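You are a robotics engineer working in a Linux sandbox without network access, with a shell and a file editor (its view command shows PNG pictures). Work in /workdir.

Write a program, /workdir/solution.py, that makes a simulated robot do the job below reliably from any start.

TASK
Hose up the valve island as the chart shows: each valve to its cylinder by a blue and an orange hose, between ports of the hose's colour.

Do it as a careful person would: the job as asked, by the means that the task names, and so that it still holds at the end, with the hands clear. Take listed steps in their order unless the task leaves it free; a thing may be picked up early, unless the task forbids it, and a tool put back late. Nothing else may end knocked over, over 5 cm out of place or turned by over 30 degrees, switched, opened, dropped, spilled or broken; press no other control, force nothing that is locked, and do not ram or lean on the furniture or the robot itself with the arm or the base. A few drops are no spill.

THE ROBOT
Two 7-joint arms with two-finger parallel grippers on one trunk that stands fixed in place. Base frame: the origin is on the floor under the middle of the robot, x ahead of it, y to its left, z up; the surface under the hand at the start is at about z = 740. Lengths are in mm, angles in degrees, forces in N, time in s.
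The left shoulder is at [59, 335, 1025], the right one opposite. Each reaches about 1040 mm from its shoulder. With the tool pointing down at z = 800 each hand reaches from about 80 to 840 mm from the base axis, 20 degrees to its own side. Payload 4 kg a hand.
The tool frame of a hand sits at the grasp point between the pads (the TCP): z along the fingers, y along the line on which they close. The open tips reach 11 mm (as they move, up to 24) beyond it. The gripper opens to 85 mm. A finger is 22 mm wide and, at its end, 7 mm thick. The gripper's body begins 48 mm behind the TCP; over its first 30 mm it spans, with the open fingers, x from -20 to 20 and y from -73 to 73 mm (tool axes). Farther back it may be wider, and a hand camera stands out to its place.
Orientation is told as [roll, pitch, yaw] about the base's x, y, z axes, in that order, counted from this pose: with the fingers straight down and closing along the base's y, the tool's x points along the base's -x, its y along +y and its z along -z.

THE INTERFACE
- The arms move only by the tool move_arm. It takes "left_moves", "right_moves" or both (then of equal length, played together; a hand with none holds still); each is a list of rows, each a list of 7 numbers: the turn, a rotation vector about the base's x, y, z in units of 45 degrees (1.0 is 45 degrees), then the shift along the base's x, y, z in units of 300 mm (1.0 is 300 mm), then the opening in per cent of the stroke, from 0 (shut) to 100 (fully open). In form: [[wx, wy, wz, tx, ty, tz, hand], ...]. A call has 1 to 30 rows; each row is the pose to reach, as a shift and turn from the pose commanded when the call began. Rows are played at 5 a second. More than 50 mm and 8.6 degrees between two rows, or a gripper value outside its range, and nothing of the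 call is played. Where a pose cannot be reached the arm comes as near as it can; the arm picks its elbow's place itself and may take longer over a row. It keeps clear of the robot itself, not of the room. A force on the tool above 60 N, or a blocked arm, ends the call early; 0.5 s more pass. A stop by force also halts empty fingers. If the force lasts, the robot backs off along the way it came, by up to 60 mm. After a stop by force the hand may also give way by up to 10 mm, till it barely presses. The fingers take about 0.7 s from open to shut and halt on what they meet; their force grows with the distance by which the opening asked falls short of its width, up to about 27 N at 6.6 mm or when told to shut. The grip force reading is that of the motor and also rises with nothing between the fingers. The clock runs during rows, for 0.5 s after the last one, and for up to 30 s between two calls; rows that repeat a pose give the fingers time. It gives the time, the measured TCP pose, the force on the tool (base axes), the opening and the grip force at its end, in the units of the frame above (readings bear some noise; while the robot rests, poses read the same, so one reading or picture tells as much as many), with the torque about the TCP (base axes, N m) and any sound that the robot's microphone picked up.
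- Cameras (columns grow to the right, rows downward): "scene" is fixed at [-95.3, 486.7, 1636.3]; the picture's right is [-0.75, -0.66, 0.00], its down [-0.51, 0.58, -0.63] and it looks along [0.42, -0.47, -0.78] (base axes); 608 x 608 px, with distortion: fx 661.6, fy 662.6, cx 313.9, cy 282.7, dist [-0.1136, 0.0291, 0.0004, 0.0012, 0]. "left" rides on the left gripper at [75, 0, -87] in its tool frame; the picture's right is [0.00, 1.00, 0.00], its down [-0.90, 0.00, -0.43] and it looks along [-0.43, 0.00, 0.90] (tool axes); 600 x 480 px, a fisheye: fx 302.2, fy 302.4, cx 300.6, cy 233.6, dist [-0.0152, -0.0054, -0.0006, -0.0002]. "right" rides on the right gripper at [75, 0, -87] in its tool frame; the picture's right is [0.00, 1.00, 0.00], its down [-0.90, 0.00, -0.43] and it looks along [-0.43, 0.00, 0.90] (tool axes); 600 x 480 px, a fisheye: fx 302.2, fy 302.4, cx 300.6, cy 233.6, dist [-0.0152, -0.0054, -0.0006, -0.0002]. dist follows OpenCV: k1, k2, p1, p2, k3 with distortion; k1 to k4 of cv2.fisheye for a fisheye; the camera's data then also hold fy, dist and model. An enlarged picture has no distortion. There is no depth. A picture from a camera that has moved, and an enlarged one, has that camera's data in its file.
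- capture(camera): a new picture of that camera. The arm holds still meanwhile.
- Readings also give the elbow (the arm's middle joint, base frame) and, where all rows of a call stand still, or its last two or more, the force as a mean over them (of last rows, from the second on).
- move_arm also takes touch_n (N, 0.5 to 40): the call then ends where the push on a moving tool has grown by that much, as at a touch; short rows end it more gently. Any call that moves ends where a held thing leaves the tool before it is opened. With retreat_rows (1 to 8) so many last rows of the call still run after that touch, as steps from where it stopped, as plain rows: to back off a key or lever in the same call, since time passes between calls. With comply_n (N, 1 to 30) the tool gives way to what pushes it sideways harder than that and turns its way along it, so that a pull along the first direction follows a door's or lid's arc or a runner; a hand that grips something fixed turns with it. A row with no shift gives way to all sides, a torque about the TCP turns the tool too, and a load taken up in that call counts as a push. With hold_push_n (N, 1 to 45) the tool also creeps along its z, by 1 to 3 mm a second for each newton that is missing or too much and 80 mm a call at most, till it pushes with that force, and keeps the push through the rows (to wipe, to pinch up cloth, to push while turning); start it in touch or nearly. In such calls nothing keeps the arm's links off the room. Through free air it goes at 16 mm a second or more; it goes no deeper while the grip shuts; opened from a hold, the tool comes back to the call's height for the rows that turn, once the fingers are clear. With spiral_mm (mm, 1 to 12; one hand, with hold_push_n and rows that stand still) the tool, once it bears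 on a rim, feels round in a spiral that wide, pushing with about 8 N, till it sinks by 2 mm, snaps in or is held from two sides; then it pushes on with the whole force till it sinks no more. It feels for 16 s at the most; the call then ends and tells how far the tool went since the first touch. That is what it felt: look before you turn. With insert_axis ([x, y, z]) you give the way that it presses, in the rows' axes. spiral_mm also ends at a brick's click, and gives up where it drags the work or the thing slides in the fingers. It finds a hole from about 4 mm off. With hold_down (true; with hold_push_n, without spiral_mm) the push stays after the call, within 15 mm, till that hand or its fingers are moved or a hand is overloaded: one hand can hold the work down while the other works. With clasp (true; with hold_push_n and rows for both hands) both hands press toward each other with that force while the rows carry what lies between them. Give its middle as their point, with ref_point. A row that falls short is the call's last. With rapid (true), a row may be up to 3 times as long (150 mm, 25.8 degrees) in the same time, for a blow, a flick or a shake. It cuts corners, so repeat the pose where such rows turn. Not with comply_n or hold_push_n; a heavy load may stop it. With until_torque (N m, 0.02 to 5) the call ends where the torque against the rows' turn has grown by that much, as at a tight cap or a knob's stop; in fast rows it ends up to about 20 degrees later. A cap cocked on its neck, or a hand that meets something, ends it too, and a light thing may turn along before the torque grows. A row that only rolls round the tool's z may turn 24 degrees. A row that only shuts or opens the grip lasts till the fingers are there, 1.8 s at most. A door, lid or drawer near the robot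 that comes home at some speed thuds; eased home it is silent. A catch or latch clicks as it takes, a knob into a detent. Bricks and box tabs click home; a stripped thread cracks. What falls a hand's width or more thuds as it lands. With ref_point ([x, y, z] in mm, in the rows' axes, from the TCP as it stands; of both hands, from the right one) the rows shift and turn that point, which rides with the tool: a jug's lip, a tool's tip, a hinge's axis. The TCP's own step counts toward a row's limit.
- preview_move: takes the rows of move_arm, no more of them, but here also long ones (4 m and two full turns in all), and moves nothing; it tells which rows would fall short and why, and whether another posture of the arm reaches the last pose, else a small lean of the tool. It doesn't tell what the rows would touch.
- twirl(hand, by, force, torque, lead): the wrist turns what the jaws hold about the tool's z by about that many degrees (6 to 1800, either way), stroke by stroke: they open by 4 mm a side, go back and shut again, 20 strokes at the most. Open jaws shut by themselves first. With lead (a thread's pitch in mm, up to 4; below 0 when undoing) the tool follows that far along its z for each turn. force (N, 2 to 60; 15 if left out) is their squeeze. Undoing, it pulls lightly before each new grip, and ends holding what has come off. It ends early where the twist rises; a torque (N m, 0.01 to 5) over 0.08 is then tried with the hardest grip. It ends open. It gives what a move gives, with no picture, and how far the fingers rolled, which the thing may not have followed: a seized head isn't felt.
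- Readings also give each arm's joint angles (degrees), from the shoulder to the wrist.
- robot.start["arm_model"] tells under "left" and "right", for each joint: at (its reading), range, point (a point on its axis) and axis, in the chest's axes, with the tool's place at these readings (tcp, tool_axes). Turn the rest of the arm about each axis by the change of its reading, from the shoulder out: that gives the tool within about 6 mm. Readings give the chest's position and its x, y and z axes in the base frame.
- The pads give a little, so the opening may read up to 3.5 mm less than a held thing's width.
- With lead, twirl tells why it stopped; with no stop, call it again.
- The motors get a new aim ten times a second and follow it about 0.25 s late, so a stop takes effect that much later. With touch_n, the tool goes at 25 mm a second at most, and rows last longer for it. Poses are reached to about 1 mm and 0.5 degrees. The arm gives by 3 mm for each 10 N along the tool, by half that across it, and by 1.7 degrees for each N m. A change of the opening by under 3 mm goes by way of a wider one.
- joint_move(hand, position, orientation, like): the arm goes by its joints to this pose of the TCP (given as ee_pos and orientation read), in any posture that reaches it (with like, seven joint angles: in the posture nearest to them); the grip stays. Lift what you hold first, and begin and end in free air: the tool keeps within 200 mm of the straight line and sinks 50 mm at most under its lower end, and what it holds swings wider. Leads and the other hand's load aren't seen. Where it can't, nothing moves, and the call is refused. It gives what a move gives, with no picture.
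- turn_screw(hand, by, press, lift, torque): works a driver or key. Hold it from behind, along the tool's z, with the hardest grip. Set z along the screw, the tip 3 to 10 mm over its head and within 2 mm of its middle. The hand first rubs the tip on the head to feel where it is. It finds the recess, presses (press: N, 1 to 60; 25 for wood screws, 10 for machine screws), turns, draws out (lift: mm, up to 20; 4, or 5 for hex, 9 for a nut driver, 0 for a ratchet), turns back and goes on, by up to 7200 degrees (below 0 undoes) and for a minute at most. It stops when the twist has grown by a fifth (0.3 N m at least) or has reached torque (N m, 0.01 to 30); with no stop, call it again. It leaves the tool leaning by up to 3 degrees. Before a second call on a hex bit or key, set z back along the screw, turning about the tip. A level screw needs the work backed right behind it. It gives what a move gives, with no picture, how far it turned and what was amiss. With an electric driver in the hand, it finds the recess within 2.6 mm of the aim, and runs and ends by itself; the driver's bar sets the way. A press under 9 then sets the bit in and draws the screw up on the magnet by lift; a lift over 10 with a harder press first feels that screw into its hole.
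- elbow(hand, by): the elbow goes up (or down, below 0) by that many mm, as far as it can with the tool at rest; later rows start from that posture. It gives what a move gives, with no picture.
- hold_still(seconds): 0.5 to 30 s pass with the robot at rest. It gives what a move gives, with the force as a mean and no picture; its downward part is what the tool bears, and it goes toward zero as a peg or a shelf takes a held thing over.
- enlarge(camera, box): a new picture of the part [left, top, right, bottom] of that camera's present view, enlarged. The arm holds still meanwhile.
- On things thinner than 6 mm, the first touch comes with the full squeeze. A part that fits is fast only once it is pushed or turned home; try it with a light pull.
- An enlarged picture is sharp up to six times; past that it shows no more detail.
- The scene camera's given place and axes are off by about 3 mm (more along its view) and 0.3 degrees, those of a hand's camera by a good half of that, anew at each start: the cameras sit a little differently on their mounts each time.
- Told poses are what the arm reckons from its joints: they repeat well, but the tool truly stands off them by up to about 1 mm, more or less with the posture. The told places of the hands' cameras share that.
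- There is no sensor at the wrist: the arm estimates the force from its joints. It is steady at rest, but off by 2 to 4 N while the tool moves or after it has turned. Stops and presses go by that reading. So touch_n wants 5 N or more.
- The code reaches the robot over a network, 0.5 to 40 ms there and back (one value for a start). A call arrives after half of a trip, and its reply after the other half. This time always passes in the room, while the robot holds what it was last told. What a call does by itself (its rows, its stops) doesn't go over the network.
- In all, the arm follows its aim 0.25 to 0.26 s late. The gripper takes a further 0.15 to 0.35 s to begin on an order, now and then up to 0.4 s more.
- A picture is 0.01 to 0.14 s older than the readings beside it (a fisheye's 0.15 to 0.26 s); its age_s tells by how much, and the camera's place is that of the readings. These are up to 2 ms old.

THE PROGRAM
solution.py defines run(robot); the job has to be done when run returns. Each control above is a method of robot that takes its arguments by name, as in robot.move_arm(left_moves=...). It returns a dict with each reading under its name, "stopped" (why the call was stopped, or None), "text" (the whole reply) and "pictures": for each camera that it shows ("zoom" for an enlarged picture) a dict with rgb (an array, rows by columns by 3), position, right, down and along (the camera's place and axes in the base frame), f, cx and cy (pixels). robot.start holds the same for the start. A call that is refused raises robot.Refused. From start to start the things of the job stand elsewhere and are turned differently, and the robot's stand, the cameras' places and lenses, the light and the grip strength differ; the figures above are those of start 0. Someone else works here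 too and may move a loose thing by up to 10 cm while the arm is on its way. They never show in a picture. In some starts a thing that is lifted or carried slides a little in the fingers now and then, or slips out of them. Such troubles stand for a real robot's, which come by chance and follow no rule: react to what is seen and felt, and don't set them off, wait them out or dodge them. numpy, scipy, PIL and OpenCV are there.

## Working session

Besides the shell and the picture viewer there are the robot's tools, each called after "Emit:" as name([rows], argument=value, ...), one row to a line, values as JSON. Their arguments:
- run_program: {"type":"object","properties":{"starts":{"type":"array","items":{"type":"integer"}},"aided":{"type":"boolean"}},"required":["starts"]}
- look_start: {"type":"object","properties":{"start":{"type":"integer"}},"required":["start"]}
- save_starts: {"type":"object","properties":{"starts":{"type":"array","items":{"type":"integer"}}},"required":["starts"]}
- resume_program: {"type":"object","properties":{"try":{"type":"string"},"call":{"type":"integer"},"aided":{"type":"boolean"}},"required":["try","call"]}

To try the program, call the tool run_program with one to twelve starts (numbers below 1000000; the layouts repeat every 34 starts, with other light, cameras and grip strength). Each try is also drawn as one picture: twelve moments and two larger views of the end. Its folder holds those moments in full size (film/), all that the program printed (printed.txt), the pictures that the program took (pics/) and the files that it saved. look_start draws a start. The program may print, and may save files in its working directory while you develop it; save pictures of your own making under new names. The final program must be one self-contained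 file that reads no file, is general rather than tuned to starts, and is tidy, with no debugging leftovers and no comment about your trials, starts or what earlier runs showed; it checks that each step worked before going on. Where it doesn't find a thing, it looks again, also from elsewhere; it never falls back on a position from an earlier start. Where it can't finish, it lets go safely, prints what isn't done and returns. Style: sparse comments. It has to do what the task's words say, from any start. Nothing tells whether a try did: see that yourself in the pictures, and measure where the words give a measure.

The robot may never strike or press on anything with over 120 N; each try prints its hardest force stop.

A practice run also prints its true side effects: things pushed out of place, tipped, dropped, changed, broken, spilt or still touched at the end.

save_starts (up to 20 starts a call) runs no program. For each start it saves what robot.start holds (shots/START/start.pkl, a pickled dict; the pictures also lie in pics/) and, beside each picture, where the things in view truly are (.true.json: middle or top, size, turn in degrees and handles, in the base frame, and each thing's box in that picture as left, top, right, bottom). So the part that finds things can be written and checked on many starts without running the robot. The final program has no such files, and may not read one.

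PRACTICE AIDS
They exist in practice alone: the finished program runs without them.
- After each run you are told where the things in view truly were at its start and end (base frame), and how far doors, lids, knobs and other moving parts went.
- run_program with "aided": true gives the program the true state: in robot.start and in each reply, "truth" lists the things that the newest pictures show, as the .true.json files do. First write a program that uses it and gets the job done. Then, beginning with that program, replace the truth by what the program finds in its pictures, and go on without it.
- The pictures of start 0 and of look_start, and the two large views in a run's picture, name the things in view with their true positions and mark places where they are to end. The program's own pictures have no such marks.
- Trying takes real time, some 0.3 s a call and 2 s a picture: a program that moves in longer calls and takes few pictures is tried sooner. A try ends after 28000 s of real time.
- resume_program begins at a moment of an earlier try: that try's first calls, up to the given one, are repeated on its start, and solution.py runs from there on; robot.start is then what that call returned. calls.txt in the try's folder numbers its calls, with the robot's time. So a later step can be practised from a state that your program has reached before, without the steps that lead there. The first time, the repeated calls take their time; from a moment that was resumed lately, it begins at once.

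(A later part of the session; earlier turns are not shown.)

```bash
cd /workdir; for s in 40 45 48 47 51; do echo == $s; grep -B7 -A3 "thumb at" runs/018_start$s/dbg.txt | grep -E "in hand|touch|felt|bore|thumb|seated|take out" | cut -c1-130; done; echo; cat runs/018_start*/dbg.txt | grep -c "touch"; cat runs/018_start*/dbg.txt | grep " felt" | cut -c1-80
```

```text
== 40
[82 191s] in hand [ 0.6 -0.7  1.5 -0.1  1.1 15.9] 0.26 15.6
[86 203s] in hand [ 0.4 -0.9  2.9 -0.7  1.6 16.1] 0.39 15.6
[88 206s] touch [-0.3 -0.6 11. ] [-1.2 -3.  -1.1] and): the force on the tool changed
[89 215s] felt [ 1.  -0.5  4.7]  15.2
[95 222s] bore down 6 [ 0.9  0.7 -6.3] [-1.3  1.3 18.6] 13.7 
[97 224s] seated at [10.  -0.4 -0.1]
[105 234s] bore down 5 [ 0.  -1.8 -8.6] [-0.1 -0.1 10.4] 10.3 snap
[107 237s] thumb at [ 0.1 -1.7  0.3]
[347 776s] in hand [ 0.4 -0.5  1.   0.4  0.2 15.2] 0.22 15.6
[355 803s] in hand [ 0.5  0.   2.3 -5.3  1.7 15.7] 0.47 13.7
[357 806s] touch [ 0.5  0.1 13.7] [ 0.5 -1.3  1. ] and): the force on the tool changed
[358 812s] felt [-3.3  0.9  7.4]  13.7
[363 818s] bore down 5 [ 0.1  0.4 -2.6] [-3.2 -2.  20.8] 13.7 
[365 820s] seated at [16.3 -0.9  3. ]
[373 830s] bore down 5 [ 0.7 -0.2 -8.4] [-1.9 -2.  11.7] 9.1 snap
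[375 832s] thumb at [ 0.4 -0.   0.7]
== 45
[163 355s] in hand [ 0.7 -0.2  1.4  1.1  2.5 15.4] 0.17 15.6
[167 366s] in hand [ 0.6 -0.3  0.9  0.9  1.3 15.2] 0.22 15.6
[169 370s] touch [-0.   0.4  5.6] [ 2.5 -1.3  2.3] 
[175 377s] bore down 6 [ 3.7 -0.1 -3.8] [ 0.5 -0.7 19.5] 15.6 
[177 379s] seated at [13.5  0.2  3.5]
[190 396s] bore down 10 [10.8  0.3 -7.4] [-2.8 -1.2 27.3] 8.3 
[192 398s] thumb at [ 9.5 -0.1 -0.2]
[194 400s]    obs not seated
[198 408s] take out 15.6
== 48
[207 456s] in hand [ 0.5 -0.5  4.   0.5  0.3 15.2] 0.29 15.6
[211 468s] in hand [ 0.4 -0.4  5.2 -1.1 -1.1 14.9] 0.35 15.6
[213 471s] touch [ 0.4  0.1 11.5] [-2.3 -1.   2. ] and): the force on the tool changed
[214 476s] felt [ 3.2 -0.4  5.1]  15.6
[219 482s] bore down 5 [ 1.1 -0.7 -3. ] [-0.6 -0.7 18.4] 15.6 
[221 484s] seated at [12.7 -0.8 -1.1]
[229 494s] bore down 5 [-1.9 -1.5 -9.6] [-1.9 -0.7  9. ] 10.1 snap
[231 496s] thumb at [-2.2 -1.1 -0.4]
[440 942s] in hand [-0.  -0.5 -1.5 -2.   0.3 16.6] 0.5 13.7
[444 954s] in hand [ 9.7 -0.2  4.1  2.1  0.6 15.2] 0.73 13.7
[446 958s] touch [ 0.8 -0.6 12.2] [-2.6  1.2  1.2] nd): the force on the tool changed 
[447 975s] felt [0.9 4.7 5.3]  13.7
[454 982s] bore down 7 [-3.4  0.7 -6.8] [-0.7  0.7 20.3] 13.7 
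[456 985s] seated at [ 9.7 -5.6 -4.2]
[473 1006s] bore down 13 [ -3.5  -2.4 -26.5] [-1.5  0.9 15. ] 8.7 
[475 1008s] thumb at [ -5.7  -1.2 -22.1]
[477 1009s]    obs not seated
[481 1018s] take out 2.9
[1002 2058s] in hand [-0.6 -0.6  2.  -1.8  0.  16.2] 0.42 15.6
[1006 2070s] in hand [-0.4 -1.3  5.4  4.7  0.4 15.5] 0.49 15.6
[1008 2074s] touch [-0.3  0.  10.2] [ 0.7 -1.1 -1.3] and): the force on the tool changed
[1009 2084s] felt [3.3 0.2 5.2]  15.6
[1015 2091s] bore down 6 [ 0.9 -1.  -1.7] [-2.7 -3.1 20.5] 15.6 
[1017 2093s] seated at [14.8 -1.2 -2. ]
[1029 2108s] bore down 9 [  6.4  -1.2 -11.2] [ 0.3 -2.  17.3] 10.8 snap
[1031 2110s] thumb at [ 6.7 -1.1 -1.7]
== 47
[470 928s] in hand [ 0.  -0.4  4.   0.8  0.7 16.3] 0.54 14.0
[474 939s] in hand [-0.1 -0.3  5.6 -0.9 -0.6 15.9] 0.53 14.0
[476 942s] touch [-0.6  0.7 10.7] [-2.2 -1.3  2. ] and): the force on the tool changed
[477 949s] felt [ 3.  -0.1  4.9]  13.6
[481 953s] bore down 4 [ 0.2  0.2 -0.3] [-3.  -1.  19.1] 13.6 
[483 955s] seated at [15.9  0.4 -2.5]
[491 966s] bore down 5 [ 1.2  0.7 -8.9] [-0.2 -1.  10.1] 9.6 snap
[493 968s] thumb at [1.2 0.3 0.3]
== 51
[134 324s] in hand [ 0.4 -0.3  3.   0.9 -1.  15.9] 0.4 15.6
[143 354s] in hand [ 0.2  0.3  0.4  0.7  1.2 15.4] 0.29 15.1
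[145 358s] touch [ 0.2 -0.2 13.4] [ 1.   3.2 -0.6] and): the force on the tool changed
[146 364s] felt [-2.2 -0.   5.9]  13.7
[151 369s] bore down 5 [ 1.1  0.3 -1.9] [-3.1 -0.1 19.5] 13.7 
[153 371s] seated at [15.1  1.   2.6]
[161 382s] bore down 5 [-0.6  2.  -9.2] [-1.4  0.8 10.6] 9.1 snap
[163 384s] thumb at [-0.   1.7  0.2]
[257 557s] in hand [ 0.3 -0.5  1.2  0.2  0.9 15.3] 0.19 15.6
[266 589s] in hand [-0.4 -0.2  0.  -0.2 -3.2 16.3] 0.35 15.6
[268 592s] touch [ 0.5  0.  13.4] [-1.   1.1  2.4] and): the force on the tool changed
[269 600s] felt [-2.9 -1.1  6.7]  15.6
[275 606s] bore down 6 [ 0.2  0.4 -0.8] [-1.8 -1.9 19.1] 15.6 
[277 608s] seated at [17.3  1.2  2.4]
[286 620s] bore down 6 [ -2.9   1.2 -10.2] [-1.7  1.2 12.3] 10.3 snap
[288 622s] thumb at [-2.8  1.4 -0.1]

151
[88 239s] felt [-1.2 -1.1 -0.5]  14.3
[168 424s] felt [ 2.1 -0.2  4.3]  15.7
[177 384s] felt [ 0.9 -0.5  0.4]  13.7
[173 388s] felt [2.5 0.8 0.3]  13.6
[253 562s] felt [ 1.1  1.  -0.6] snap 15.5
[463 1015s] felt [ 1.  -1.7  1.2]  15.5
[89 215s] felt [ 1.  -0.5  4.7]  15.2
[312 692s] felt [-8.2 -0.7  8. ]  13.7
[317 714s] felt [-8.5 -0.8  9.5]  13.7
[358 812s] felt [-3.3  0.9  7.4]  13.7
[403 791s] felt [ 3.8 -1.   6.3]  15.6
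[477 949s] felt [ 3.  -0.1  4.9]  13.6
[95 238s] felt [-1.8 -1.2  5.6]  13.7
[179 415s] felt [-3.  -0.9  6. ]  13.7
[214 476s] felt [ 3.2 -0.4  5.1]  15.6
[447 975s] felt [0.9 4.7 5.3]  13.7
[957 1982s] felt [-2.8 -0.8  5.4]  13.7
[1009 2084s] felt [3.3 0.2 5.2]  15.6
[171 389s] felt [3.2 0.2 5.9]  15.6
[461 1007s] felt [ 1.7 -1.7 -1.6]  14.8
[92 213s] felt [-1.5 -1.9  5.7]  15.6
[146 364s] felt [-2.2 -0.   5.9]  13.7
[269 600s] felt [-2.9 -1.1  6.7]  15.6
[509 1061s] felt [-0.8 -1.4  4.4]  13.7
```

```bash
cd /workdir && ls && wc -l src/*.py && cat build.sh && cat src/a_base.py
```

```text
__pycache__
base0.py
build.sh
cam0.py
dev.py
ex1.py
ex2.py
ex3.py
ex4.py
ex5.py
fp.py
kin0.py
lg.py
mont.py
pic.py
pics
pics.py
poses.pkl
pp.py
runs
shots
solution.py
src
src_v1
src_v2
src_v3
src_v4
st.py
start0
t1.py
t10.py
t11.py
t12.py
t13.py
t14.py
t15.py
t16.py
t17.py
t18.py
t19.py
t2.py
t20.py
t21.py
t22.py
t23.py
t24.py
t25.py
t26.py
t27.py
t3.py
t30.py
t31.py
t32.py
t33.py
t4.py
t5.py
t6.py
t7.py
t8.py
t9.py
tmp
tw.py
  279 src/a_base.py
   44 src/b_kin.py
  113 src/c_ports.py
  285 src/d_plan.py
  272 src/e_plugs.py
    6 src/f_chart.py
   97 src/g_hold.py
  532 src/h_job.py
   32 src/z_rec.py
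 1660 total
cat src/[a-y]_*.py src/z_rec.py > solution.py && python3 -m py_compile solution.py && wc -l solution.py
"""Hoses up a valve island by its chart.

Both hand cameras are calibrated on the ports. Each plug is then taken off the table with a slanted
hand, stood upright, pressed into its port until it snaps and tried with a light pull.
"""

import itertools
from types import SimpleNamespace

import cv2
import numpy as np
from scipy import ndimage
from scipy.optimize import least_squares
from scipy.spatial import cKDTree
from scipy.spatial.transform import Rotation

HANDS = ("left", "right")
SIDE = {"left": 1, "right": -1}
UP = np.array([0.0, 0.0, 1.0])
DOWN_POSE = np.diag([-1.0, 1.0, -1.0])
TABLE = 740.0

# Sizes of the parts, in mm.
BODY, STEM, COLLAR, BEVEL = 22.0, 13.0, 8.0, 0.8
FLATS, CORNERS = 14.0, 16.1
HOSE, PINCHED = 330.0, 1.5
TETHER, HANGING = 266.0, 368.0
BLOCK_HEIGHT, PLATE_HEIGHT = 48.3, 8.0
RING_INNER, RING_OUTER, ROW_GAP = 6.0, 10.3, 40.0


class GiveUp(Exception):
    pass


def unit(v):
    v = np.asarray(v, float)
    return v / (np.linalg.norm(v, axis=-1, keepdims=True) + 1e-12)


def norm(v):
    return np.linalg.norm(v, axis=-1)


def turn(axis, degrees):
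    return Rotation.from_rotvec(unit(axis) * np.radians(degrees)).as_matrix()


def heading(degrees):
    return np.array([np.cos(np.radians(degrees)), np.sin(np.radians(degrees)), 0.0])


def bearing(v):
    return np.degrees(np.arctan2(v[1], v[0]))


def wrap(degrees):
    return (degrees + 180.0) % 360.0 - 180.0


def level(v):
    return np.asarray(v, float) * [1, 1, 0]


def attitude(yaw, pitch=0.0):
    """The tool pointing down, its fingers swung ahead by pitch, then turned by yaw."""
    return turn(UP, yaw) @ turn([0, 1, 0], -pitch) @ DOWN_POSE


def between(a, b):
    return Rotation.from_matrix(b @ a.T).as_rotvec(degrees=True)


def subdivide(poses, step, swing):
    """Poses along a path, at most step mm and swing degrees apart, without the first."""
    out = []
    for (p0, r0), (p1, r1) in zip(poses, poses[1:]):
        w = between(r0, r1)
        n = int(max(1, np.ceil(norm(p1 - p0) / step), np.ceil(norm(w) / swing)))
        parts = np.arange(1, n + 1)[:, None] / n
        turns = Rotation.from_rotvec(parts * w, degrees=True).as_matrix()
        out += [(p0 + (p1 - p0) * t, r @ r0) for t, r in zip(parts, turns)]
    return out


class View:
    """A picture with its camera model; fix is the camera's correction in the tool frame."""

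    def __init__(self, picture, tool=None, fix=None):
        self.picture, self.tool = picture, tool
        self.rgb = picture["rgb"]
        u, _, vt = np.linalg.svd(np.array([picture[k] for k in ("right", "down", "along")], float))
        self.axes, self.origin = u @ vt, np.array(picture["position"], float)
        if fix is not None:
            self.origin = self.origin + tool[1] @ fix[:3]
            self.axes = self.axes @ Rotation.from_rotvec(tool[1] @ fix[3:], degrees=True).as_matrix().T
        self.focal = np.array([picture["f"], picture.get("fy", picture["f"])], float)
        self.centre = np.array([picture["cx"], picture["cy"]], float)
        self.fisheye = picture.get("model") == "fisheye"
        self.dist = np.array(picture.get("dist", np.zeros(5)), float)
        self._tints, self._chromas = None, {}

    def _spread(self, t):
        t2, k = t * t, self.dist
        return 1 + t2 * (k[0] + t2 * (k[1] + t2 * (k[2] + t2 * k[3])))

    def pixel(self, points):
        q = (np.asarray(points, float) - self.origin) @ self.axes.T
        if self.fisheye:
            r = norm(q[..., :2]) + 1e-9
            t = np.minimum(np.arctan2(r, q[..., 2]), 1.5)
            return q[..., :2] * (t * self._spread(t) / r)[..., None] * self.focal + self.centre
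        x = q[..., :2] / np.maximum(q[..., 2:], 1e-3)
        k1, k2, p1, p2, k3 = self.dist
        a, b = x[..., 0], x[..., 1]
        r2 = np.minimum(a * a + b * b, 2.0)
        g = 1 + r2 * (k1 + r2 * (k2 + r2 * k3))
        x = np.stack([a * g + 2 * p1 * a * b + p2 * (r2 + 2 * a * a),
                      b * g + p1 * (r2 + 2 * b * b) + 2 * p2 * a * b], -1)
        return x * self.focal + self.centre

    def ray(self, pixels):
        x = (np.asarray(pixels, float) - self.centre) / self.focal
        if self.fisheye:
            d = norm(x) + 1e-9
            t = d
            for _ in range(6):
                t = d / self._spread(t)
            return np.concatenate([x * (np.sin(t) / d)[..., None], np.cos(t)[..., None]], -1) @ self.axes
        if self.dist.any():
            x = cv2.undistortPoints(x.reshape(-1, 1, 2), np.eye(3), self.dist).reshape(x.shape)
        return unit(np.concatenate([x, np.ones(x.shape[:-1] + (1,))], -1)) @ self.axes

    def on_level(self, pixels, z):
        d = self.ray(pixels)
        return self.origin + d * (z - self.origin[2]) / np.minimum(d[..., 2:], -1e-3)

    def sample(self, image, points):
        uv = self.pixel(points).astype(np.float32)
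        grid = uv if uv.ndim == 3 else uv.reshape(-1, 1, 2)
        out = cv2.remap(image, grid[..., 0], grid[..., 1], cv2.INTER_LINEAR)
        return out.reshape(uv.shape[:-1] + image.shape[2:])

    def shows(self, points, margin=4):
        uv = self.pixel(points)
        size = np.array(self.rgb.shape[1::-1])
        inside = ((uv > margin) & (uv < size - margin)).all(-1)
        return inside & (norm((uv - self.centre) / self.focal) < 1.05)

    def tint(self, colour):
        """Per pixel, about 1 on a thing of that colour and 0 off it."""
        if self._tints is None:
            r, g, b = cv2.split(np.log(cv2.GaussianBlur(self.rgb.astype(np.float32), (0, 0), 0.6) + 10))
            self._tints = {"orange": np.clip((r - g - 0.14) / 0.4, 0, 1),
                           "blue": np.clip(np.minimum((b - r + 0.05) / 0.8, (b - g + 0.02) / 0.36), 0, 1)}
        return self._tints[colour]

    def chroma(self, colour):
        """Like tint, but it falls off evenly across a blurred edge."""
        if colour not in self._chromas:
            rgb = cv2.GaussianBlur(self.rgb.astype(np.float32), (0, 0), 0.8)
            mix = np.float32({"blue": (-0.6, -0.4, 1.0), "orange": (1.0, -1.1, 0.0)}[colour])
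            self._chromas[colour] = rgb @ mix / np.sqrt(rgb.max(2) + 10)
        return self._chromas[colour]


class Rig:
    """The robot, moved by absolute poses."""

    def __init__(self, robot):
        self.robot, self.now = robot, dict(robot.start)
        self.opening = {h: min(85.0, robot.start[h + "_width"]) for h in HANDS}
        self.fix, self.sounds = dict.fromkeys(HANDS), ""
        self.start_pose = {h: self.pose(h) for h in HANDS}

    def call(self, name, **arguments):
        reply = getattr(self.robot, name)(**arguments)
        self.now.update({k: v for k, v in reply.items() if k.startswith(HANDS)})
        self.sounds += str(reply.get("heard", ""))
        return reply

    def pose(self, hand):
        angles = Rotation.from_euler("xyz", self.now[hand + "_orientation"], degrees=True)
        return np.array(self.now[hand + "_ee_pos"], float), angles.as_matrix() @ DOWN_POSE

    def joints(self, hand):
        return np.array(self.now[hand + "_joint angles"], float)

    def width(self, hand):
        return self.now[hand + "_width"]

    def force(self, hand):
        return np.array(self.now[hand + "_wrist_force"], float)

    def rows(self, hand, poses):
        p0, r0 = self.pose(hand)
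        grip = float(np.clip(self.opening[hand] / 0.85, 0, 100))
        return [[*(between(r0, r) / 45).tolist(), *((p - p0) / 300).tolist(), grip] for p, r in poses]

    def play(self, hand, rows, goal, **options):
        """Gives None if the rows took the hand to the goal, else the reason why not."""
        stop = self.call("move_arm", **{hand + "_moves": rows}, **options)["stopped"]
        p, r = self.pose(hand)
        return stop or ("fell short" if norm(p - goal[0]) > 4 or norm(between(r, goal[1])) > 3 else None)

    def move(self, hand, poses, step=40.0, swing=7.5, **options):
        """Follows the poses; gives None on arrival, else the reason why not."""
        todo = subdivide([self.pose(hand)] + list(poses), step, swing)
        while todo:
            part, todo = subdivide([self.pose(hand), todo[0]], 49.0, 8.4) + todo[1:20], todo[20:]
            stop = self.play(hand, self.rows(hand, part + ([] if todo else part[-1:] * 2)), part[-1], **options)
            if stop:
                return stop
        return None

    def glide(self, hand, poses, step=36.0):
        """Like move, but it gains and loses speed over the time in which a hanging hose swings to and fro."""
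        todo = subdivide([self.pose(hand)] + list(poses), step, 6.5)
        easing = np.convolve(np.ones(5) / 5, np.ones(6) / 6)
        for part in np.array_split(np.arange(len(todo)), -(-len(todo) // 20)):
            rows = np.array(self.rows(hand, [todo[i] for i in part]))
            steps = np.diff(rows[:, :6], axis=0, prepend=0)
            eased = np.cumsum([np.convolve(column, easing) for column in steps.T], 1).T
            stop = self.play(hand, [[*row, rows[0, 6]] for row in eased.tolist()], todo[part[-1]])
            if stop:
                return stop
        return None

    def can_follow(self, hand, poses):
        rows = np.array(self.rows(hand, subdivide([self.pose(hand)] + poses, 1000.0, 40.0)[:30]))
        for before, row in zip(rows[:, :3], rows[1:, :3]):
            row[:] = min(row, row - 8 * unit(row), key=lambda w: norm(w - before))
        text = self.robot.preview_move(**{hand + "_moves": rows.tolist()})["text"]
        dbg("preview", text[:300])
        return "hand would fall short" not in text

    def nudge(self, hand, step):
        """Turns and shifts the hand's aim, from which a hand under load stands off."""
        row = [*(step[:3] / 45).tolist(), *(step[3:] / 300).tolist(), self.opening[hand] / 0.85]
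        return self.call("move_arm", **{hand + "_moves": [row] * 3})["stopped"]

    def bear_down(self, hand, upright, unloaded, limit):
        """Pushes down step by step, giving way sideways, until something snaps or the force passes the limit."""
        (p0, r0), aim = self.pose(hand), np.zeros(6)
        for _ in range(14):
            force = self.force(hand) - unloaded
            if "snap" in self.sounds or force[2] > limit or norm(aim[3:]) > 42:
                break
            step = np.concatenate([0.7 * between(self.pose(hand)[1], upright), 0.3 * level(force) - 3 * UP])
            aim += step
            if self.nudge(hand, step):
                (p0, r0), aim = self.pose(hand), np.zeros(6)
        p, r = self.pose(hand)
        dbg("bore down", _, p - p0, force, self.width(hand), self.sounds)
        relief = np.concatenate([between(r0, r), p - p0]) - aim
        for _ in range(2):
            self.nudge(hand, relief / 2)

    def grip(self, hand, opening):
        self.opening[hand] = opening
        return self.call("move_arm", **{hand + "_moves": self.rows(hand, [self.pose(hand)] * 3)})

    def mounted(self, hand, picture):
        """The picture as a view from the hand's present pose; the camera's mount is taken as rigid."""
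        first, (p0, r0), (p, r) = self.robot.start["pictures"][hand], self.start_pose[hand], self.pose(hand)
        place = {k: r @ r0.T @ first[k] for k in ("right", "down", "along")}
        place["position"] = p + r @ r0.T @ (first["position"] - p0)
        return View({**picture, **place}, (p, r), self.fix[hand])

    def look(self, hand, target=None, radius=0.0):
        """A new picture, enlarged around the target if there is one."""
        if target is None:
            return self.mounted(hand, self.robot.capture(camera=hand)["pictures"][hand])
        camera = self.mounted(hand, self.robot.start["pictures"][hand])
        half = camera.focal * np.arctan2(radius, norm(target - camera.origin))
        size = np.array(camera.rgb.shape[1::-1])
        middle = np.clip(camera.pixel(target), 10, size - 10)
        box = [*np.maximum(middle - half, 0), *np.minimum(middle + half, size)]
        return self.mounted(hand, self.robot.enlarge(camera=hand, box=[int(v) for v in box])["pictures"]["zoom"])
```

```bash
cd /workdir && cat src/b_kin.py src/c_ports.py
```

```text
class Arm:
    """Joint model of one arm; all methods take many postures at once."""

    def __init__(self, model, reading):
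        axes = np.array(reading["chest axes"], float).T
        chest = np.array(reading["chest position"], float)
        self.zero = np.array(model["at"], float)
        self.low, self.high = np.array(model["range"], float).T
        self.points = np.array(model["point"]) @ axes.T + chest
        self.axes = unit(np.array(model["axis"]) @ axes.T)
        self.tcp = axes @ model["tcp"] + chest
        self.tool = axes @ np.array(model["tool_axes"]).T
        self.cross = np.array([np.cross(np.eye(3), a) for a in self.axes])

    def forward(self, q):
        angle = np.radians(q - self.zero)
        r, t = np.tile(np.eye(3), (len(q), 1, 1)), np.zeros((len(q), 3))
        points, axes = [], []
        for i, k in enumerate(self.cross):
            a = angle[:, i, None, None]
            points.append(r @ self.points[i] + t)
            axes.append(r @ self.axes[i])
            r = r @ (np.eye(3) + np.sin(a) * k + (1 - np.cos(a)) * (k @ k))
            t = points[-1] - r @ self.points[i]
        return r @ self.tcp + t, r @ self.tool, np.stack(points, 1), np.stack(axes, 1)

    def approach(self, q, p, r, rounds=2):
        """Least joint motion toward the poses; gives the postures and how far they fall short."""
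        for _ in range(rounds + 1):
            at, tool, points, axes = self.forward(q)
            error = np.hstack([(p - at) / 300, Rotation.from_matrix(r @ tool.transpose(0, 2, 1)).as_rotvec()])
            if _ == rounds:
                return q, 300 * norm(error)
            jacobian = np.concatenate([np.cross(axes, at[:, None] - points) / 300, axes], -1)
            free = np.ones(q.shape + (1,))
            for _ in range(2):
                j = jacobian * free
                step = j @ np.linalg.solve(j.transpose(0, 2, 1) @ j + 1e-3 * np.eye(6), error[..., None])
                step = np.degrees(step[..., 0])
                free[((q >= self.high) & (step > 0)) | ((q <= self.low) & (step < 0))] = 0
            step *= np.minimum(1, 25 / (np.abs(step).max(1, keepdims=True) + 1e-9))
            q = np.clip(q + step, self.low, self.high)


class Grid:
    """A level raster in which rows run against ahead and columns against left."""

    def __init__(self, origin, ahead, ahead_span, left_span, size):
        self.origin, self.ahead, self.left = level(origin), ahead, np.cross(UP, ahead)
        self.top, self.edge, self.size = ahead_span[1], left_span[1], size
        self.shape = (int(np.ptp(ahead_span) / size), int(np.ptp(left_span) / size))

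    def point(self, rows, columns, z):
        a = self.top - np.asarray(rows, float)[..., None] * self.size
        b = self.edge - np.asarray(columns, float)[..., None] * self.size
        return self.origin + a * self.ahead + b * self.left + z * UP

    def points(self, z):
        return self.point(*np.indices(self.shape), z)


def peaks(score, least, apart):
    top = (score == ndimage.maximum_filter(score, apart)) & (score > least)
    found = []
    for at in sorted(np.argwhere(top), key=lambda at: -score[tuple(at)]):
        if all(norm(at - other) > apart / 2 for other in found):
            found.append(at)
    return found


def find_rings(view, colour, z):
    """Middles of the coloured rings that the view shows at height z."""
    grid = Grid(np.zeros(3), heading(0), (300, 900), (-750, 450), 1.0)
    tint = view.sample(view.tint(colour), grid.points(z))
    r = np.hypot(*np.mgrid[-15:16, -15:16])
    zones = (r > RING_INNER + 0.5) & (r < RING_OUTER - 0.5), r < RING_INNER - 2, (r > RING_OUTER + 2) & (r < 15)
    ring, hole, outside = (cv2.filter2D(tint, -1, (zone / zone.sum()).astype(np.float32)) for zone in zones)
    score = np.minimum(ring - hole, ring - 2 * outside)
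    return [grid.point(*at, z) for at in peaks(score, 0.15, 21)]


def ring_middle(view, colour, guess):
    """Middle of the ring near guess, or None unless all of the ring shows."""
    angles = np.radians(np.arange(0, 360, 10))
    spokes = np.stack([np.cos(angles), np.sin(angles), 0 * angles], -1)
    radii = np.arange(2.5, 14.5, 0.25)
    for _ in range(5):
        points = guess + spokes[:, None] * radii[:, None]
        tint = view.sample(view.tint(colour), points)
        height = tint.max(1)
        if height.min() < 0.3 or not view.shows(points).all():
            return None
        weight = np.clip(tint - 0.35 * height[:, None], 0, None)
        radius = weight @ radii / weight.sum(1)
        shift = 2 * (radius[:, None] * spokes).mean(0)
        guess = guess + shift
    if radius.std() > 0.6 or abs(radius.mean() - (RING_INNER + RING_OUTER) / 2) > 1.3:
        return None
    return guess


def find_port_pairs(views, z):
    """The (orange, blue) port pairs that stand in one line, from left to right."""
    rings = {}
    for colour in ("orange", "blue"):
        groups = []
        for p in (p for view in views for p in find_rings(view, colour, z)):
            group = next((g for g in groups if norm(g[0] - p) < 15), None)
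            groups.append([p]) if group is None else group.append(p)
        rings[colour] = [np.mean(g, 0) for g in groups]
    pairs = np.array([(o, b) for o in rings["orange"] for b in rings["blue"]
                      if abs(norm(b - o) - ROW_GAP) < 5]).reshape(-1, 2, 3)
    best = pairs[:0]
    for a, b in itertools.combinations(pairs, 2):
        ahead = unit(np.cross(a[0] - b[0], UP))
        ahead *= np.sign(ahead @ (a[1] - a[0]))
        line = pairs[(np.abs((pairs[:, 0] - a[0]) @ ahead) < 6) & (unit(pairs[:, 1] - pairs[:, 0]) @ ahead > 0.97)]
        best = max(best, line, key=len)
    return best[np.argsort(-best[:, 0, 1])]


def calibrate(views, pairs):
    """Fits the ports and both cameras' mounts to the views (hand, view); gives them and each port's count."""
    ports = pairs.reshape(-1, 3).copy()
    n = len(ports)
    fix = np.zeros((2, 6))
    for _ in range(3):
        seen = []
        for hand, view in views:
            fixed = View(view.picture, view.tool, fix[HANDS.index(hand)])
            middles = [ring_middle(fixed, ("orange", "blue")[i % 2], p) for i, p in enumerate(ports)]
            index = [i for i, m in enumerate(middles) if m is not None]
            seen.append((index, fixed.pixel(np.reshape([middles[i] for i in index], (-1, 3)))))

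        def unpack(x):
            return np.column_stack([x[:2 * n].reshape(n, 2), np.full(n, x[2 * n])]), x[2 * n + 1:].reshape(-1, 6)

        def misfit(x):
            places, shifts = unpack(x)
            sizes = [(norm(places[1::2] - places[::2]).mean() - ROW_GAP) / 0.01, (places[0, 2] - TABLE - BLOCK_HEIGHT) / 0.6]
            out = [sizes, (shifts[:2] / [1.5, 1.5, 1.5, 0.2, 0.2, 0.2]).ravel(),
                   (shifts[2:] / [0.4, 0.4, 0.4, 0.06, 0.06, 0.06]).ravel(), (places - ports).ravel() / 30]
            for k, ((hand, view), (index, pixels)) in enumerate(zip(views, seen)):
                moved = View(view.picture, view.tool, shifts[HANDS.index(hand)] + shifts[2 + k])
                out.append((moved.pixel(places[index]) - pixels).ravel() / 0.25)
            return np.concatenate(out)

        guess = np.concatenate([ports[:, :2].ravel(), ports[:1, 2], fix.ravel(), np.zeros(6 * len(views))])
        guess = least_squares(misfit, guess, method="lm").x
        fit = least_squares(misfit, guess, loss="soft_l1", f_scale=2.0, x_scale="jac", max_nfev=15)
        ports, shifts = unpack(fit.x)
        fix = shifts[:2]
    counts = np.bincount([i for index, _ in seen for i in index], minlength=n)
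    dbg("calibration", np.std(fit.fun[-2 * counts.sum():]) * 0.25, shifts[2:, :3].std(0), counts)
    return ports.reshape(-1, 2, 3), dict(zip(HANDS, fix)), counts
```

```bash
cd /workdir && cat src/d_plan.py src/f_chart.py src/g_hold.py src/z_rec.py
```

```text
def box_distance(points, low, high):
    """Signed distance from the points to the nearest of the boxes."""
    out = np.maximum(low - points[..., None, :], points[..., None, :] - high)
    return (norm(np.maximum(out, 0)) + np.minimum(out.max(-1), 0)).min(-1)


def finger_reach(opening):
    return 24.0 - 13.0 * (max(opening - 10.0, 0.0) / 75.0) ** 2


def hand_balls(opening):
    """The hand as balls (x, y, z, radius) in the tool frame."""
    y, tip = opening / 2, finger_reach(opening)
    half = [(x, y + 3.5, tip - back, 3.5) for x in (-7.5, 0, 7.5) for back in (3.5, 11, 19)]
    half += [(x, y + 7, tip - back, 7) for x in (-5, 5) for back in (27, 37)]
    half += [(0, y + 13, tip - 52, 14), (0, 0.5 * y + 20, -52, 21), (0, 0.3 * y + 46, -68, 19), (55, 25, -165, 32)]
    middle = [(0, 0, -92, 42), (0, 0, -125, 42), (83, 0, -99, 25), (60, 0, -115, 25), (-52, 0, -115, 28)]
    middle += [(0, 0, z, 50) for z in (-170, -220, -270, -310)]
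    return np.array(half + [(a, -b, c, r) for a, b, c, r in half] + middle, float)


class Bench:
    """The plate with its ports and what stands around it; local axes are ahead, left and up."""

    def __init__(self, pairs):
        self.pairs = pairs
        flat = (pairs - pairs.mean(0))[..., :2].reshape(-1, 2)
        left = np.linalg.svd(flat)[2][0]
        self.left = np.append(left * np.sign(left[1]), 0.0)
        self.ahead = np.cross(self.left, UP)
        self.axes = np.array([self.ahead, self.left, UP])
        across = pairs[:, 0] @ self.left
        first = int(np.argmin(across[:-2] - across[2:]))
        self.valves = [first, first + 1, first + 2]
        self.cylinders = [i for i in range(len(pairs)) if i not in self.valves]
        self.origin = level(pairs[first + 1, 0])
        self.top = pairs[..., 2].mean()
        self.table = self.top - BLOCK_HEIGHT
        self.filled, self.arches, self.clutter = set(), [], np.zeros((0, 3))

    def local(self, points):
        return (np.asarray(points, float) - self.origin) @ self.axes.T

    def world(self, ahead, left, z):
        return self.origin + np.array([ahead, left, z]) @ self.axes

    def port(self, key):
        return self.pairs[key[0], ("orange", "blue").index(key[1])]

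    def side(self, first, second):
        return np.sign((self.port(second) - self.port(first)) @ self.left)

    def solid_distance(self, points):
        u = self.local(self.pairs[:, 0])[:, 1]
        boxes = [(-53, u.min() - 50, 0, 66, u.max() + 52, self.table + PLATE_HEIGHT)]
        boxes += [(-36, left - 30, 0, 82, left + 30, self.top) for left in u]
        for ahead, left, _ in (self.local(self.port(key)) for key in self.filled):
            boxes.append((ahead - 8, left - 8, 0, ahead + 8, left + 8, self.top + BODY + COLLAR))
        boxes, p = np.array(boxes), self.local(points)
        ahead, left, height = p[..., 0], p[..., 1], p[..., 2] - self.table
        chart = np.maximum(np.maximum(0.89 * (80 - ahead) + 0.45 * height, height - 285), np.abs(left) - 450)
        return np.min([box_distance(p, boxes[:, :3], boxes[:, 3:]), height, chart, 800 - left, 440 - ahead], 0)

    def add_arch(self, first, second):
        a, b = (self.port(key) + (BODY + COLLAR) * UP for key in (first, second))
        t = np.linspace(0, np.pi, 30)[:, None]
        rise = np.sqrt(max(HOSE ** 2 - norm(b - a) ** 2, 0)) * 0.4
        self.arches.append(a + (b - a) * (1 - np.cos(t)) / 2 + rise * np.sin(t) * UP)

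    def arch_distance(self, points):
        if not self.arches:
            return np.full(points.shape[:-1], 1e3)
        return cKDTree(np.vstack(self.arches)).query(points)[0]


class Planner:
    """Rates paths of a hand by how the arm would follow them, and takes the arm to where they begin."""

    TRUNK = (np.array([[-85, -425, 820], [-70, -70, 0], [-20, -35, 0], [-90, -170, 1480]], float),
             np.array([[145, 425, 897], [90, 70, 897], [60, 35, 1500], [150, 170, 1800]], float))
    COMFORT = np.array([55.0, 15.0, 35.0, 12.0, 25.0, 15.0, 25.0])

    def __init__(self, rig):
        self.rig, self.bench = rig, None
        start = rig.robot.start
        self.arms = {h: Arm(start["arm_model"][h], start) for h in HANDS}
        self.seeds = np.random.default_rng(0).uniform(-1, 1, (120, 7)) * [120, 60, 120, 30, 170, 100, 170]
        self.seeds += [0, 25, 0, 95, 0, 0, 0]
        self.parked = {}

    def limbs(self, hand, q):
        """Points along the upper arm, the forearm and the hand."""
        tcp, _, points, _ = self.arms[hand].forward(q)
        t = np.array([0.25, 0.5, 0.75, 1.0])[:, None]
        ends = points[:, 1], points[:, 3], points[:, 5], tcp + 0.2 * (points[:, 5] - tcp)
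        return np.concatenate([a[:, None] + (b - a)[:, None] * t for a, b in zip(ends, ends[1:])], 1)

    def strain(self, hand, q, other=None):
        """The cost of postures: joints near their ends and links near things."""
        arm, peer = self.arms[hand], HANDS[hand == "left"]
        margin = np.minimum(q - arm.low, arm.high - q)
        limbs = self.limbs(hand, q)
        peer_limbs = self.limbs(peer, (self.rig.joints(peer) if other is None else other)[None])[0]
        posts = np.array([self.arms[h].points[1] - z * UP for h in HANDS for z in (0, 80)])
        own = np.concatenate([limbs[:, :4], np.broadcast_to(posts, (len(q), 4, 3))], 1)
        gaps = [box_distance(limbs[:, 1:], *self.TRUNK).min(1) - 55,
                norm(limbs[:, :, None] - peer_limbs).min((1, 2)) - 135,
                norm(limbs[:, 7:, None] - own[:, None]).min((1, 2)) - 115]
        if self.bench:
            gaps.append(self.bench.solid_distance(limbs[:, :9]).min(1) - 65)
        gap = np.min(gaps, 0)
        cost = (np.maximum(1 - margin / self.COMFORT, 0) ** 2).sum(1) * 10 + np.maximum(1 - gap / 50, 0) ** 2 * 10
        cost += np.maximum(1150 - limbs[:, 3, 2], 0) / 40
        return np.where((margin.min(1) < 1) | (gap < 0), np.inf, cost)

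    def postures(self, hand, pose):
        """Different postures of the arm that reach the pose."""
        seeds = np.vstack([self.rig.joints(hand), self.seeds])
        q, short = self.arms[hand].approach(seeds, *pose, rounds=22)
        kept = []
        for one in q[short < 1]:
            if all(np.abs(one - other).max() > 18 for other in kept):
                kept.append(one)
        return np.array(kept).reshape(-1, 7)

    @staticmethod
    def sampled(paths, step=35.0, swing=7.0):
        """Paths with equally many waypoints as arrays of finely spaced poses."""
        p = np.array([[pose[0] for pose in path] for path in paths])
        r = np.array([[pose[1] for pose in path] for path in paths])
        places, turns = [p[:, 0]], [r[:, 0]]
        for k in range(p.shape[1] - 1):
            shift = p[:, k + 1] - p[:, k]
            w = Rotation.from_matrix(r[:, k + 1] @ r[:, k].transpose(0, 2, 1)).as_rotvec(degrees=True)
            n = int(np.ceil(max(norm(shift).max() / step, norm(w).max() / swing, 1)))
            for t in np.arange(1, n + 1) / n:
                places.append(p[:, k] + t * shift)
                turns.append(Rotation.from_rotvec(t * w, degrees=True).as_matrix() @ r[:, k])
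        return np.stack(places, 1), np.stack(turns, 1)

    def hand_cost(self, paths, opening):
        """Per path, the cost of the hand's nearness to solid things and to laid hoses."""
        if self.bench is None:
            return np.zeros(len(paths))
        p, r = self.sampled(paths, 15.0)
        balls = hand_balls(opening)
        centres = p[:, :, None] + np.einsum("nkij,bj->nkbi", r, balls[:, :3])
        gap = np.array([(self.bench.solid_distance(c) - balls[:, 3]).min() for c in centres])
        brush = np.maximum(8 - (self.bench.arch_distance(centres) - balls[:, 3]).min((1, 2)), 0)
        return np.where(gap < 0, np.inf, brush ** 2 / 60)

    def follow(self, hand, paths, q, which, other=None):
        """Runs posture q[i] along paths[which[i]]; gives the costs and the last postures."""
        p, r = self.sampled(paths)
        q, worst = q.copy(), np.zeros(len(q))
        for k in range(p.shape[1]):
            live = np.flatnonzero(np.isfinite(worst))
            if not len(live):
                break
            new, short = self.arms[hand].approach(q[live], p[which[live], k], r[which[live], k])
            jump = np.maximum(np.abs(new - q[live]).max(1) - 15, 0) / 4
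            cost = np.where(short > 6, np.inf, self.strain(hand, new, other) + jump)
            q[live], worst[live] = new, np.maximum(worst[live], cost)
        return worst, q

    def choose(self, hand, opening, beginning, endings, extra):
        """The best (cost, index of the ending, first posture) for paths that begin alike; None if there is none."""
        other, base = self.parked[HANDS[hand == "left"]], self.hand_cost([beginning], opening)[0]
        starts = self.postures(hand, beginning[0]) if np.isfinite(base) else []
        if not len(starts):
            return None
        early, middles = self.follow(hand, [beginning], starts, np.zeros(len(starts), int), other)
        paths = [beginning[-1:] + ending for ending in endings]
        which, first = np.indices((len(paths), len(starts))).reshape(2, -1)[:, np.tile(np.isfinite(early), len(paths))]
        if not len(which):
            return None
        late, _ = self.follow(hand, paths, middles[first], which, other)
        total = base + np.maximum(early[first], late) + np.array(extra)[which]
        total += np.abs(starts[first] - self.rig.joints(hand)).max(1) / 200
        best, tried = (np.inf,), set()
        for i in np.argsort(total):
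            if total[i] < best[0] and which[i] not in tried:
                tried.add(which[i])
                cost = total[i] + self.hand_cost([paths[which[i]]], opening)[0]
                best = min(best, (cost, which[i], starts[first[i]]), key=lambda b: b[0])
        return best if len(best) > 1 else None

    def direct(self, hand, paths):
        """Costs and last postures for following each path from where the arm is."""
        paths = [[self.rig.pose(hand)] + list(path) for path in paths]
        q = np.tile(self.rig.joints(hand), (len(paths), 1))
        worst, q = self.follow(hand, paths, q, np.arange(len(paths)))
        return worst + self.hand_cost(paths, self.rig.opening[hand]), q

    def swing_is_clear(self, hand, start, goal):
        q = start + np.linspace(0, 1, 25)[:, None] * (goal - start)
        tcp, tool, _, _ = self.arms[hand].forward(q)
        limbs = self.limbs(hand, q)
        if self.bench is None:
            return True
        balls = hand_balls(self.rig.opening[hand])
        centres = tcp[:, None] + np.einsum("kij,bj->kbi", tool, balls[:, :3])
        gap = np.minimum(self.bench.solid_distance(centres), self.bench.arch_distance(centres)) - balls[:, 3]
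        return gap[1:].min() > 10 and self.bench.solid_distance(limbs).min() > 62

    def swing(self, hand, q, pose=None):
        """Takes the arm to posture q by its joints."""
        if not self.swing_is_clear(hand, self.rig.joints(hand), q):
            return False
        p, r = pose or [x[0] for x in self.arms[hand].forward(q[None])[:2]]
        angles = Rotation.from_matrix(r @ DOWN_POSE).as_euler("xyz", degrees=True)
        try:
            self.rig.call("joint_move", hand=hand, position=p.tolist(), orientation=angles.tolist(), like=q.tolist())
        except self.rig.robot.Refused:
            return False
        return norm(self.rig.pose(hand)[0] - p) < 8

    def go(self, hand, pose, posture=None):
        """Takes an empty hand through free air to the pose, in that posture if one is given."""
        cost, q = self.direct(hand, [[pose]])
        if cost[0] < 6 and (posture is None or np.abs(q[0] - posture).max() < 8):
            if self.rig.move(hand, [pose], step=48, swing=8.3) is None:
                return True
        if posture is None:
            q = self.postures(hand, pose)
            cost = self.strain(hand, q) + np.abs(q - self.rig.joints(hand)).max(1) / 60 if len(q) else []
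            choices = [q[i] for i in np.argsort(cost)[:4] if np.isfinite(cost[i])]
        else:
            choices = [posture]
        if any(self.swing(hand, q, pose) for q in choices):
            return True
        if not choices or hand not in self.parked or not self.swing(hand, self.parked[hand]):
            return False
        return any(self.swing(hand, q, pose) for q in choices)

    def choose_parking(self):
        for hand in HANDS:
            pose = np.array([300.0, 410.0 * SIDE[hand], 1220.0]), attitude(180)
            q = self.postures(hand, pose)
            self.parked[hand] = q[np.argmin(np.abs(q[:, 2:5:2]).sum(1) + np.abs(q[:, 0]) + np.abs(q[:, 6]))]

    def is_parked(self, hand):
        return np.abs(self.rig.joints(hand) - self.parked[hand]).max() < 25

    def park(self, hand):
        """Takes the hand up and to its own side, out of the other's way."""
        goal = self.parked[hand]
        if self.is_parked(hand) or self.swing(hand, goal):
            return True
        p, r = (x[0] for x in self.arms[hand].forward(goal[None])[:2])
        here, tool = self.rig.pose(hand)
        upright = attitude(bearing(tool[:, 1]) - 90)
        ways = [[(np.array([*at[:2], max(here[2], z)]), turned)]
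                for z in (1100, 1200) for at in (here, (here + p) / 2, p) for turned in (tool, upright)]
        costs, ends = self.direct(hand, ways)
        for i in np.argsort(costs):
            if np.isfinite(costs[i]) and self.swing_is_clear(hand, ends[i], goal):
                self.rig.move(hand, ways[i], step=48)
                break
        return self.swing(hand, goal) or self.go(hand, (p, r))

    def viewing_pose(self, hand, eye, target, yaw):
        """The pose from which the camera at eye has the target in the part that the fingers leave free."""
        picture = self.rig.robot.start["pictures"][hand]
        start = self.rig.start_pose[hand]
        mount = start[1].T @ (picture["position"] - start[0])
        sight = start[1].T @ unit(picture["along"] - 0.33 * np.array(picture["down"]))
        r = attitude(yaw)
        r = Rotation.align_vectors([unit(target - eye)], [r @ sight])[0].as_matrix() @ r
        return eye - r @ mount, r

    def view_from(self, hand, eyes, target, yaws=range(0, 360, 30)):
        """Takes the hand's camera to the first of the eyes that it can reach, aimed at the target."""
        for eye in eyes:
            poses = [self.viewing_pose(hand, eye, target, yaw) for yaw in yaws]
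            poses.sort(key=lambda pose: norm(between(pose[1], self.rig.pose(hand)[1])))
            cost = self.direct(hand, [[pose] for pose in poses])[0] + np.arange(len(poses)) * 0.5
            best = int(np.argmin(cost))
            order = [best] if cost[best] < 6 else range(len(poses))
            free = self.hand_cost([[pose] for pose in poses], self.rig.opening[hand]) == 0
            if any(free[i] and self.go(hand, poses[i]) for i in order):
                return True
        return False


def read_chart(job):
    b = job.bench
    c = b.cylinders
    return list(zip(b.valves, (c[1], c[2], c[0])))


class Hold:
    """How the fingers hold a plug: its middle, its axis and its back, in the tool frame."""

    def __init__(self, centre, axis, back):
        self.centre, self.axis, self.back = (np.array(v, float) for v in (centre, axis, back))
        self.axes = np.array([self.axis, np.cross(self.back, self.axis), self.back])

    def pose(self, centre, axis, back=UP):
        back = unit(back - (back @ axis) * axis)
        r = np.column_stack([axis, np.cross(back, axis), back]) @ self.axes
        return centre - r @ self.centre, r

    def path(self, legs):
        return [self.pose(*at) for leg in legs for at in leg]

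    def insertion(self, port, back):
        """The poses before the port, high and low over it, in it and out of the plug's way."""
        seat = port + BODY / 2 * UP
        return [self.pose(seat + d, -UP, back) for d in
                ((STEM + 18) * UP + 65 * back, (STEM + 14) * UP, (STEM + 3) * UP, 0 * UP, 42 * back + 20 * UP)]


def slanted_hold(degrees):
    """The fingers lean over the hose, with one corner just off the table and the other just short of the plug's face."""
    axis, back = turn([0, 1, 0], -degrees) @ [1, 0, 0], turn([0, 1, 0], -degrees) @ -UP
    return Hold(axis * (CORNER @ axis - BODY / 2 + 1.5) + back * (CORNER * [-1, 1, 1] @ back + FLATS / 2 - 0.9), axis, back)


# Slanted fingers leave the plug's tip and hose free; upright ones only serve to move a plug on the table.
CORNER = np.array([11.0, 0.0, 24.0])
SLANTED = [slanted_hold(30), slanted_hold(43)]
UPRIGHT = [Hold([0, 0, 18], [sign, 0, 0], [0, 0, -1]) for sign in (1, -1)]
LEANS = (-50, -25, 0, 25, 50)
ROOM = 34.0


def raised(pose, height):
    return pose[0] + height * UP, pose[1]


def finger_room(pose, obstacles, opening):
    """The least gap between the obstacles and the fingers as they come down and shut."""
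    near = obstacles[norm(obstacles[:, :3] - pose[0]) < 90]
    if not len(near):
        return 20.0
    p = (near[:, :3] - pose[0]) @ pose[1]
    p[:, 1] = np.abs(p[:, 1])
    tip = finger_reach(CORNERS)
    low = np.array([[-11, CORNERS / 2 + 0.5, tip - 22], [-11, CORNERS / 2 + 0.5, -40]])
    high = np.array([[11, opening / 2 + 7, tip], [11, opening / 2 + 14, tip - 22]])
    return min((box_distance(p, low, high) - near[:, 3]).min(), 20.0)


def clearance(places, clutter):
    return cKDTree(clutter[:, :2]).query(places[..., :2])[0]


def crowding(places, clutter, wanted=55.0):
    """How poor these places are for a plug that is to be picked up there."""
    return np.maximum(wanted - clearance(places, clutter), 0) / 6


def best_apart(costs, places, count, apart):
    chosen = []
    for i in np.argsort(costs):
        if len(chosen) < count and all(norm(places[i] - places[j]) > apart for j in chosen):
            chosen.append(i)
    return chosen


def hoist(bench, plug, tail):
    """Legs of (middle, axis) for a plug to peel its hose off the table, till the other end hangs free."""
    ahead, left, _ = bench.local(tail + 60 * unit(plug.centre - tail))
    top, start = bench.world(np.clip(ahead, -200, -130), left, 0), level(plug.centre)
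    axis = unit(level(plug.axis) + 1e-3 * bench.left)
    path = [(start + t * (top - start) + (bench.table + h * HANGING) * UP, axis)
            for t, h in ((0.16, 0.47), (0.52, 0.76), (1, 0.87), (1, 1))]
    return [path[:-1], path[-1:]]


def lay_down(bench, start, rest, inward):
    """Ways, turning either way round, for a plug to lower its hanging hose so that the other end comes to lie at rest."""
    over, touching, *laying = [(rest + s * inward + (bench.table + h) * UP, inward)
                               for s, h in ((20, HANGING), (25, 328), (100, 305), (170, 280))]
    swing = wrap(bearing(inward) - bearing(start[1]))
    swings = [swing] + [swing - 360 * np.sign(swing)] * int(abs(swing) > 125)
    return [[[((start[0] + over[0]) / 2, turn(UP, a / 2) @ start[1]), over], [touching], laying] for a in swings]


def stand_up(bench, start, port, back):
    """The (middle, axis, back) of a plug as it turns upright on its way to the front of a port."""
    first, last = (Hold(np.zeros(3), *axes).axes.T for axes in ((start[1], unit(UP - start[1][2] * start[1])), (-UP, back)))
    half = Rotation.from_rotvec(between(first, last) / 2, degrees=True).as_matrix() @ first
    end = level(port) + 85 * back + (bench.table + 150) * UP
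    return [((start[0] + end) / 2, half[:, 0], half[:, 2]), (end, -UP, back)]

import json as _js
class _Rec:
    def __init__(s, robot):
        s._r = robot; s.Refused = robot.Refused; s.start = robot.start; s.log = [("start", {}, s._pack(robot.start))]; s.t = 0
    def _pack(s, d):
        d = dict(d)
        d['pictures'] = {c: {k: v for k, v in p.items() if k != 'rgb'} for c, p in d.get('pictures', {}).items()}
        if 'time_s' in d: d['text'] = '\n'.join(l for l in d['text'].split('\n') if not l.startswith(('left_', 'right_', 'chest', 'time_s')))
        return d
    def __getattr__(s, name):
        def f(**kw):
            if s.t > CAP and not _state[2]: _state[2] = 1; raise GiveUp('dev cap')
            try: r = getattr(s._r, name)(**kw)
            except s.Refused as e:
                s.log.append((name, kw, str(e))); dbg('   REFUSED', name, str(e)[:200]); raise
            s.log.append((name, {k: (len(v) if k.endswith('moves') else v) for k, v in kw.items()}, s._pack(r))); s.t = r.get('time_s', s.t); _state[0] = len(s.log) - 1; _state[1] = s.t
            return r
        return f
_state = [0, 0, 0]; CAP = 2200
def dbg(*a):
    np.set_printoptions(precision=1, suppress=True, linewidth=220)
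    print('[%d %.0fs]' % tuple(_state[:2]), *[round(float(x), 2) if isinstance(x, (float, np.floating)) else x for x in a], file=open('dbg.txt', 'a'))
_run = run
def run(robot):
    r = _Rec(robot)
    try: _run(r)
    finally:
        if not hasattr(type(robot), 'replay'): _js.dump(r.log, open('log.json', 'w'), default=lambda o: o.tolist())

def observe(job, tag):
    job.rig.robot.enlarge(camera="scene", box=[100, 100, 500, 500]); dbg("   obs", tag)
```

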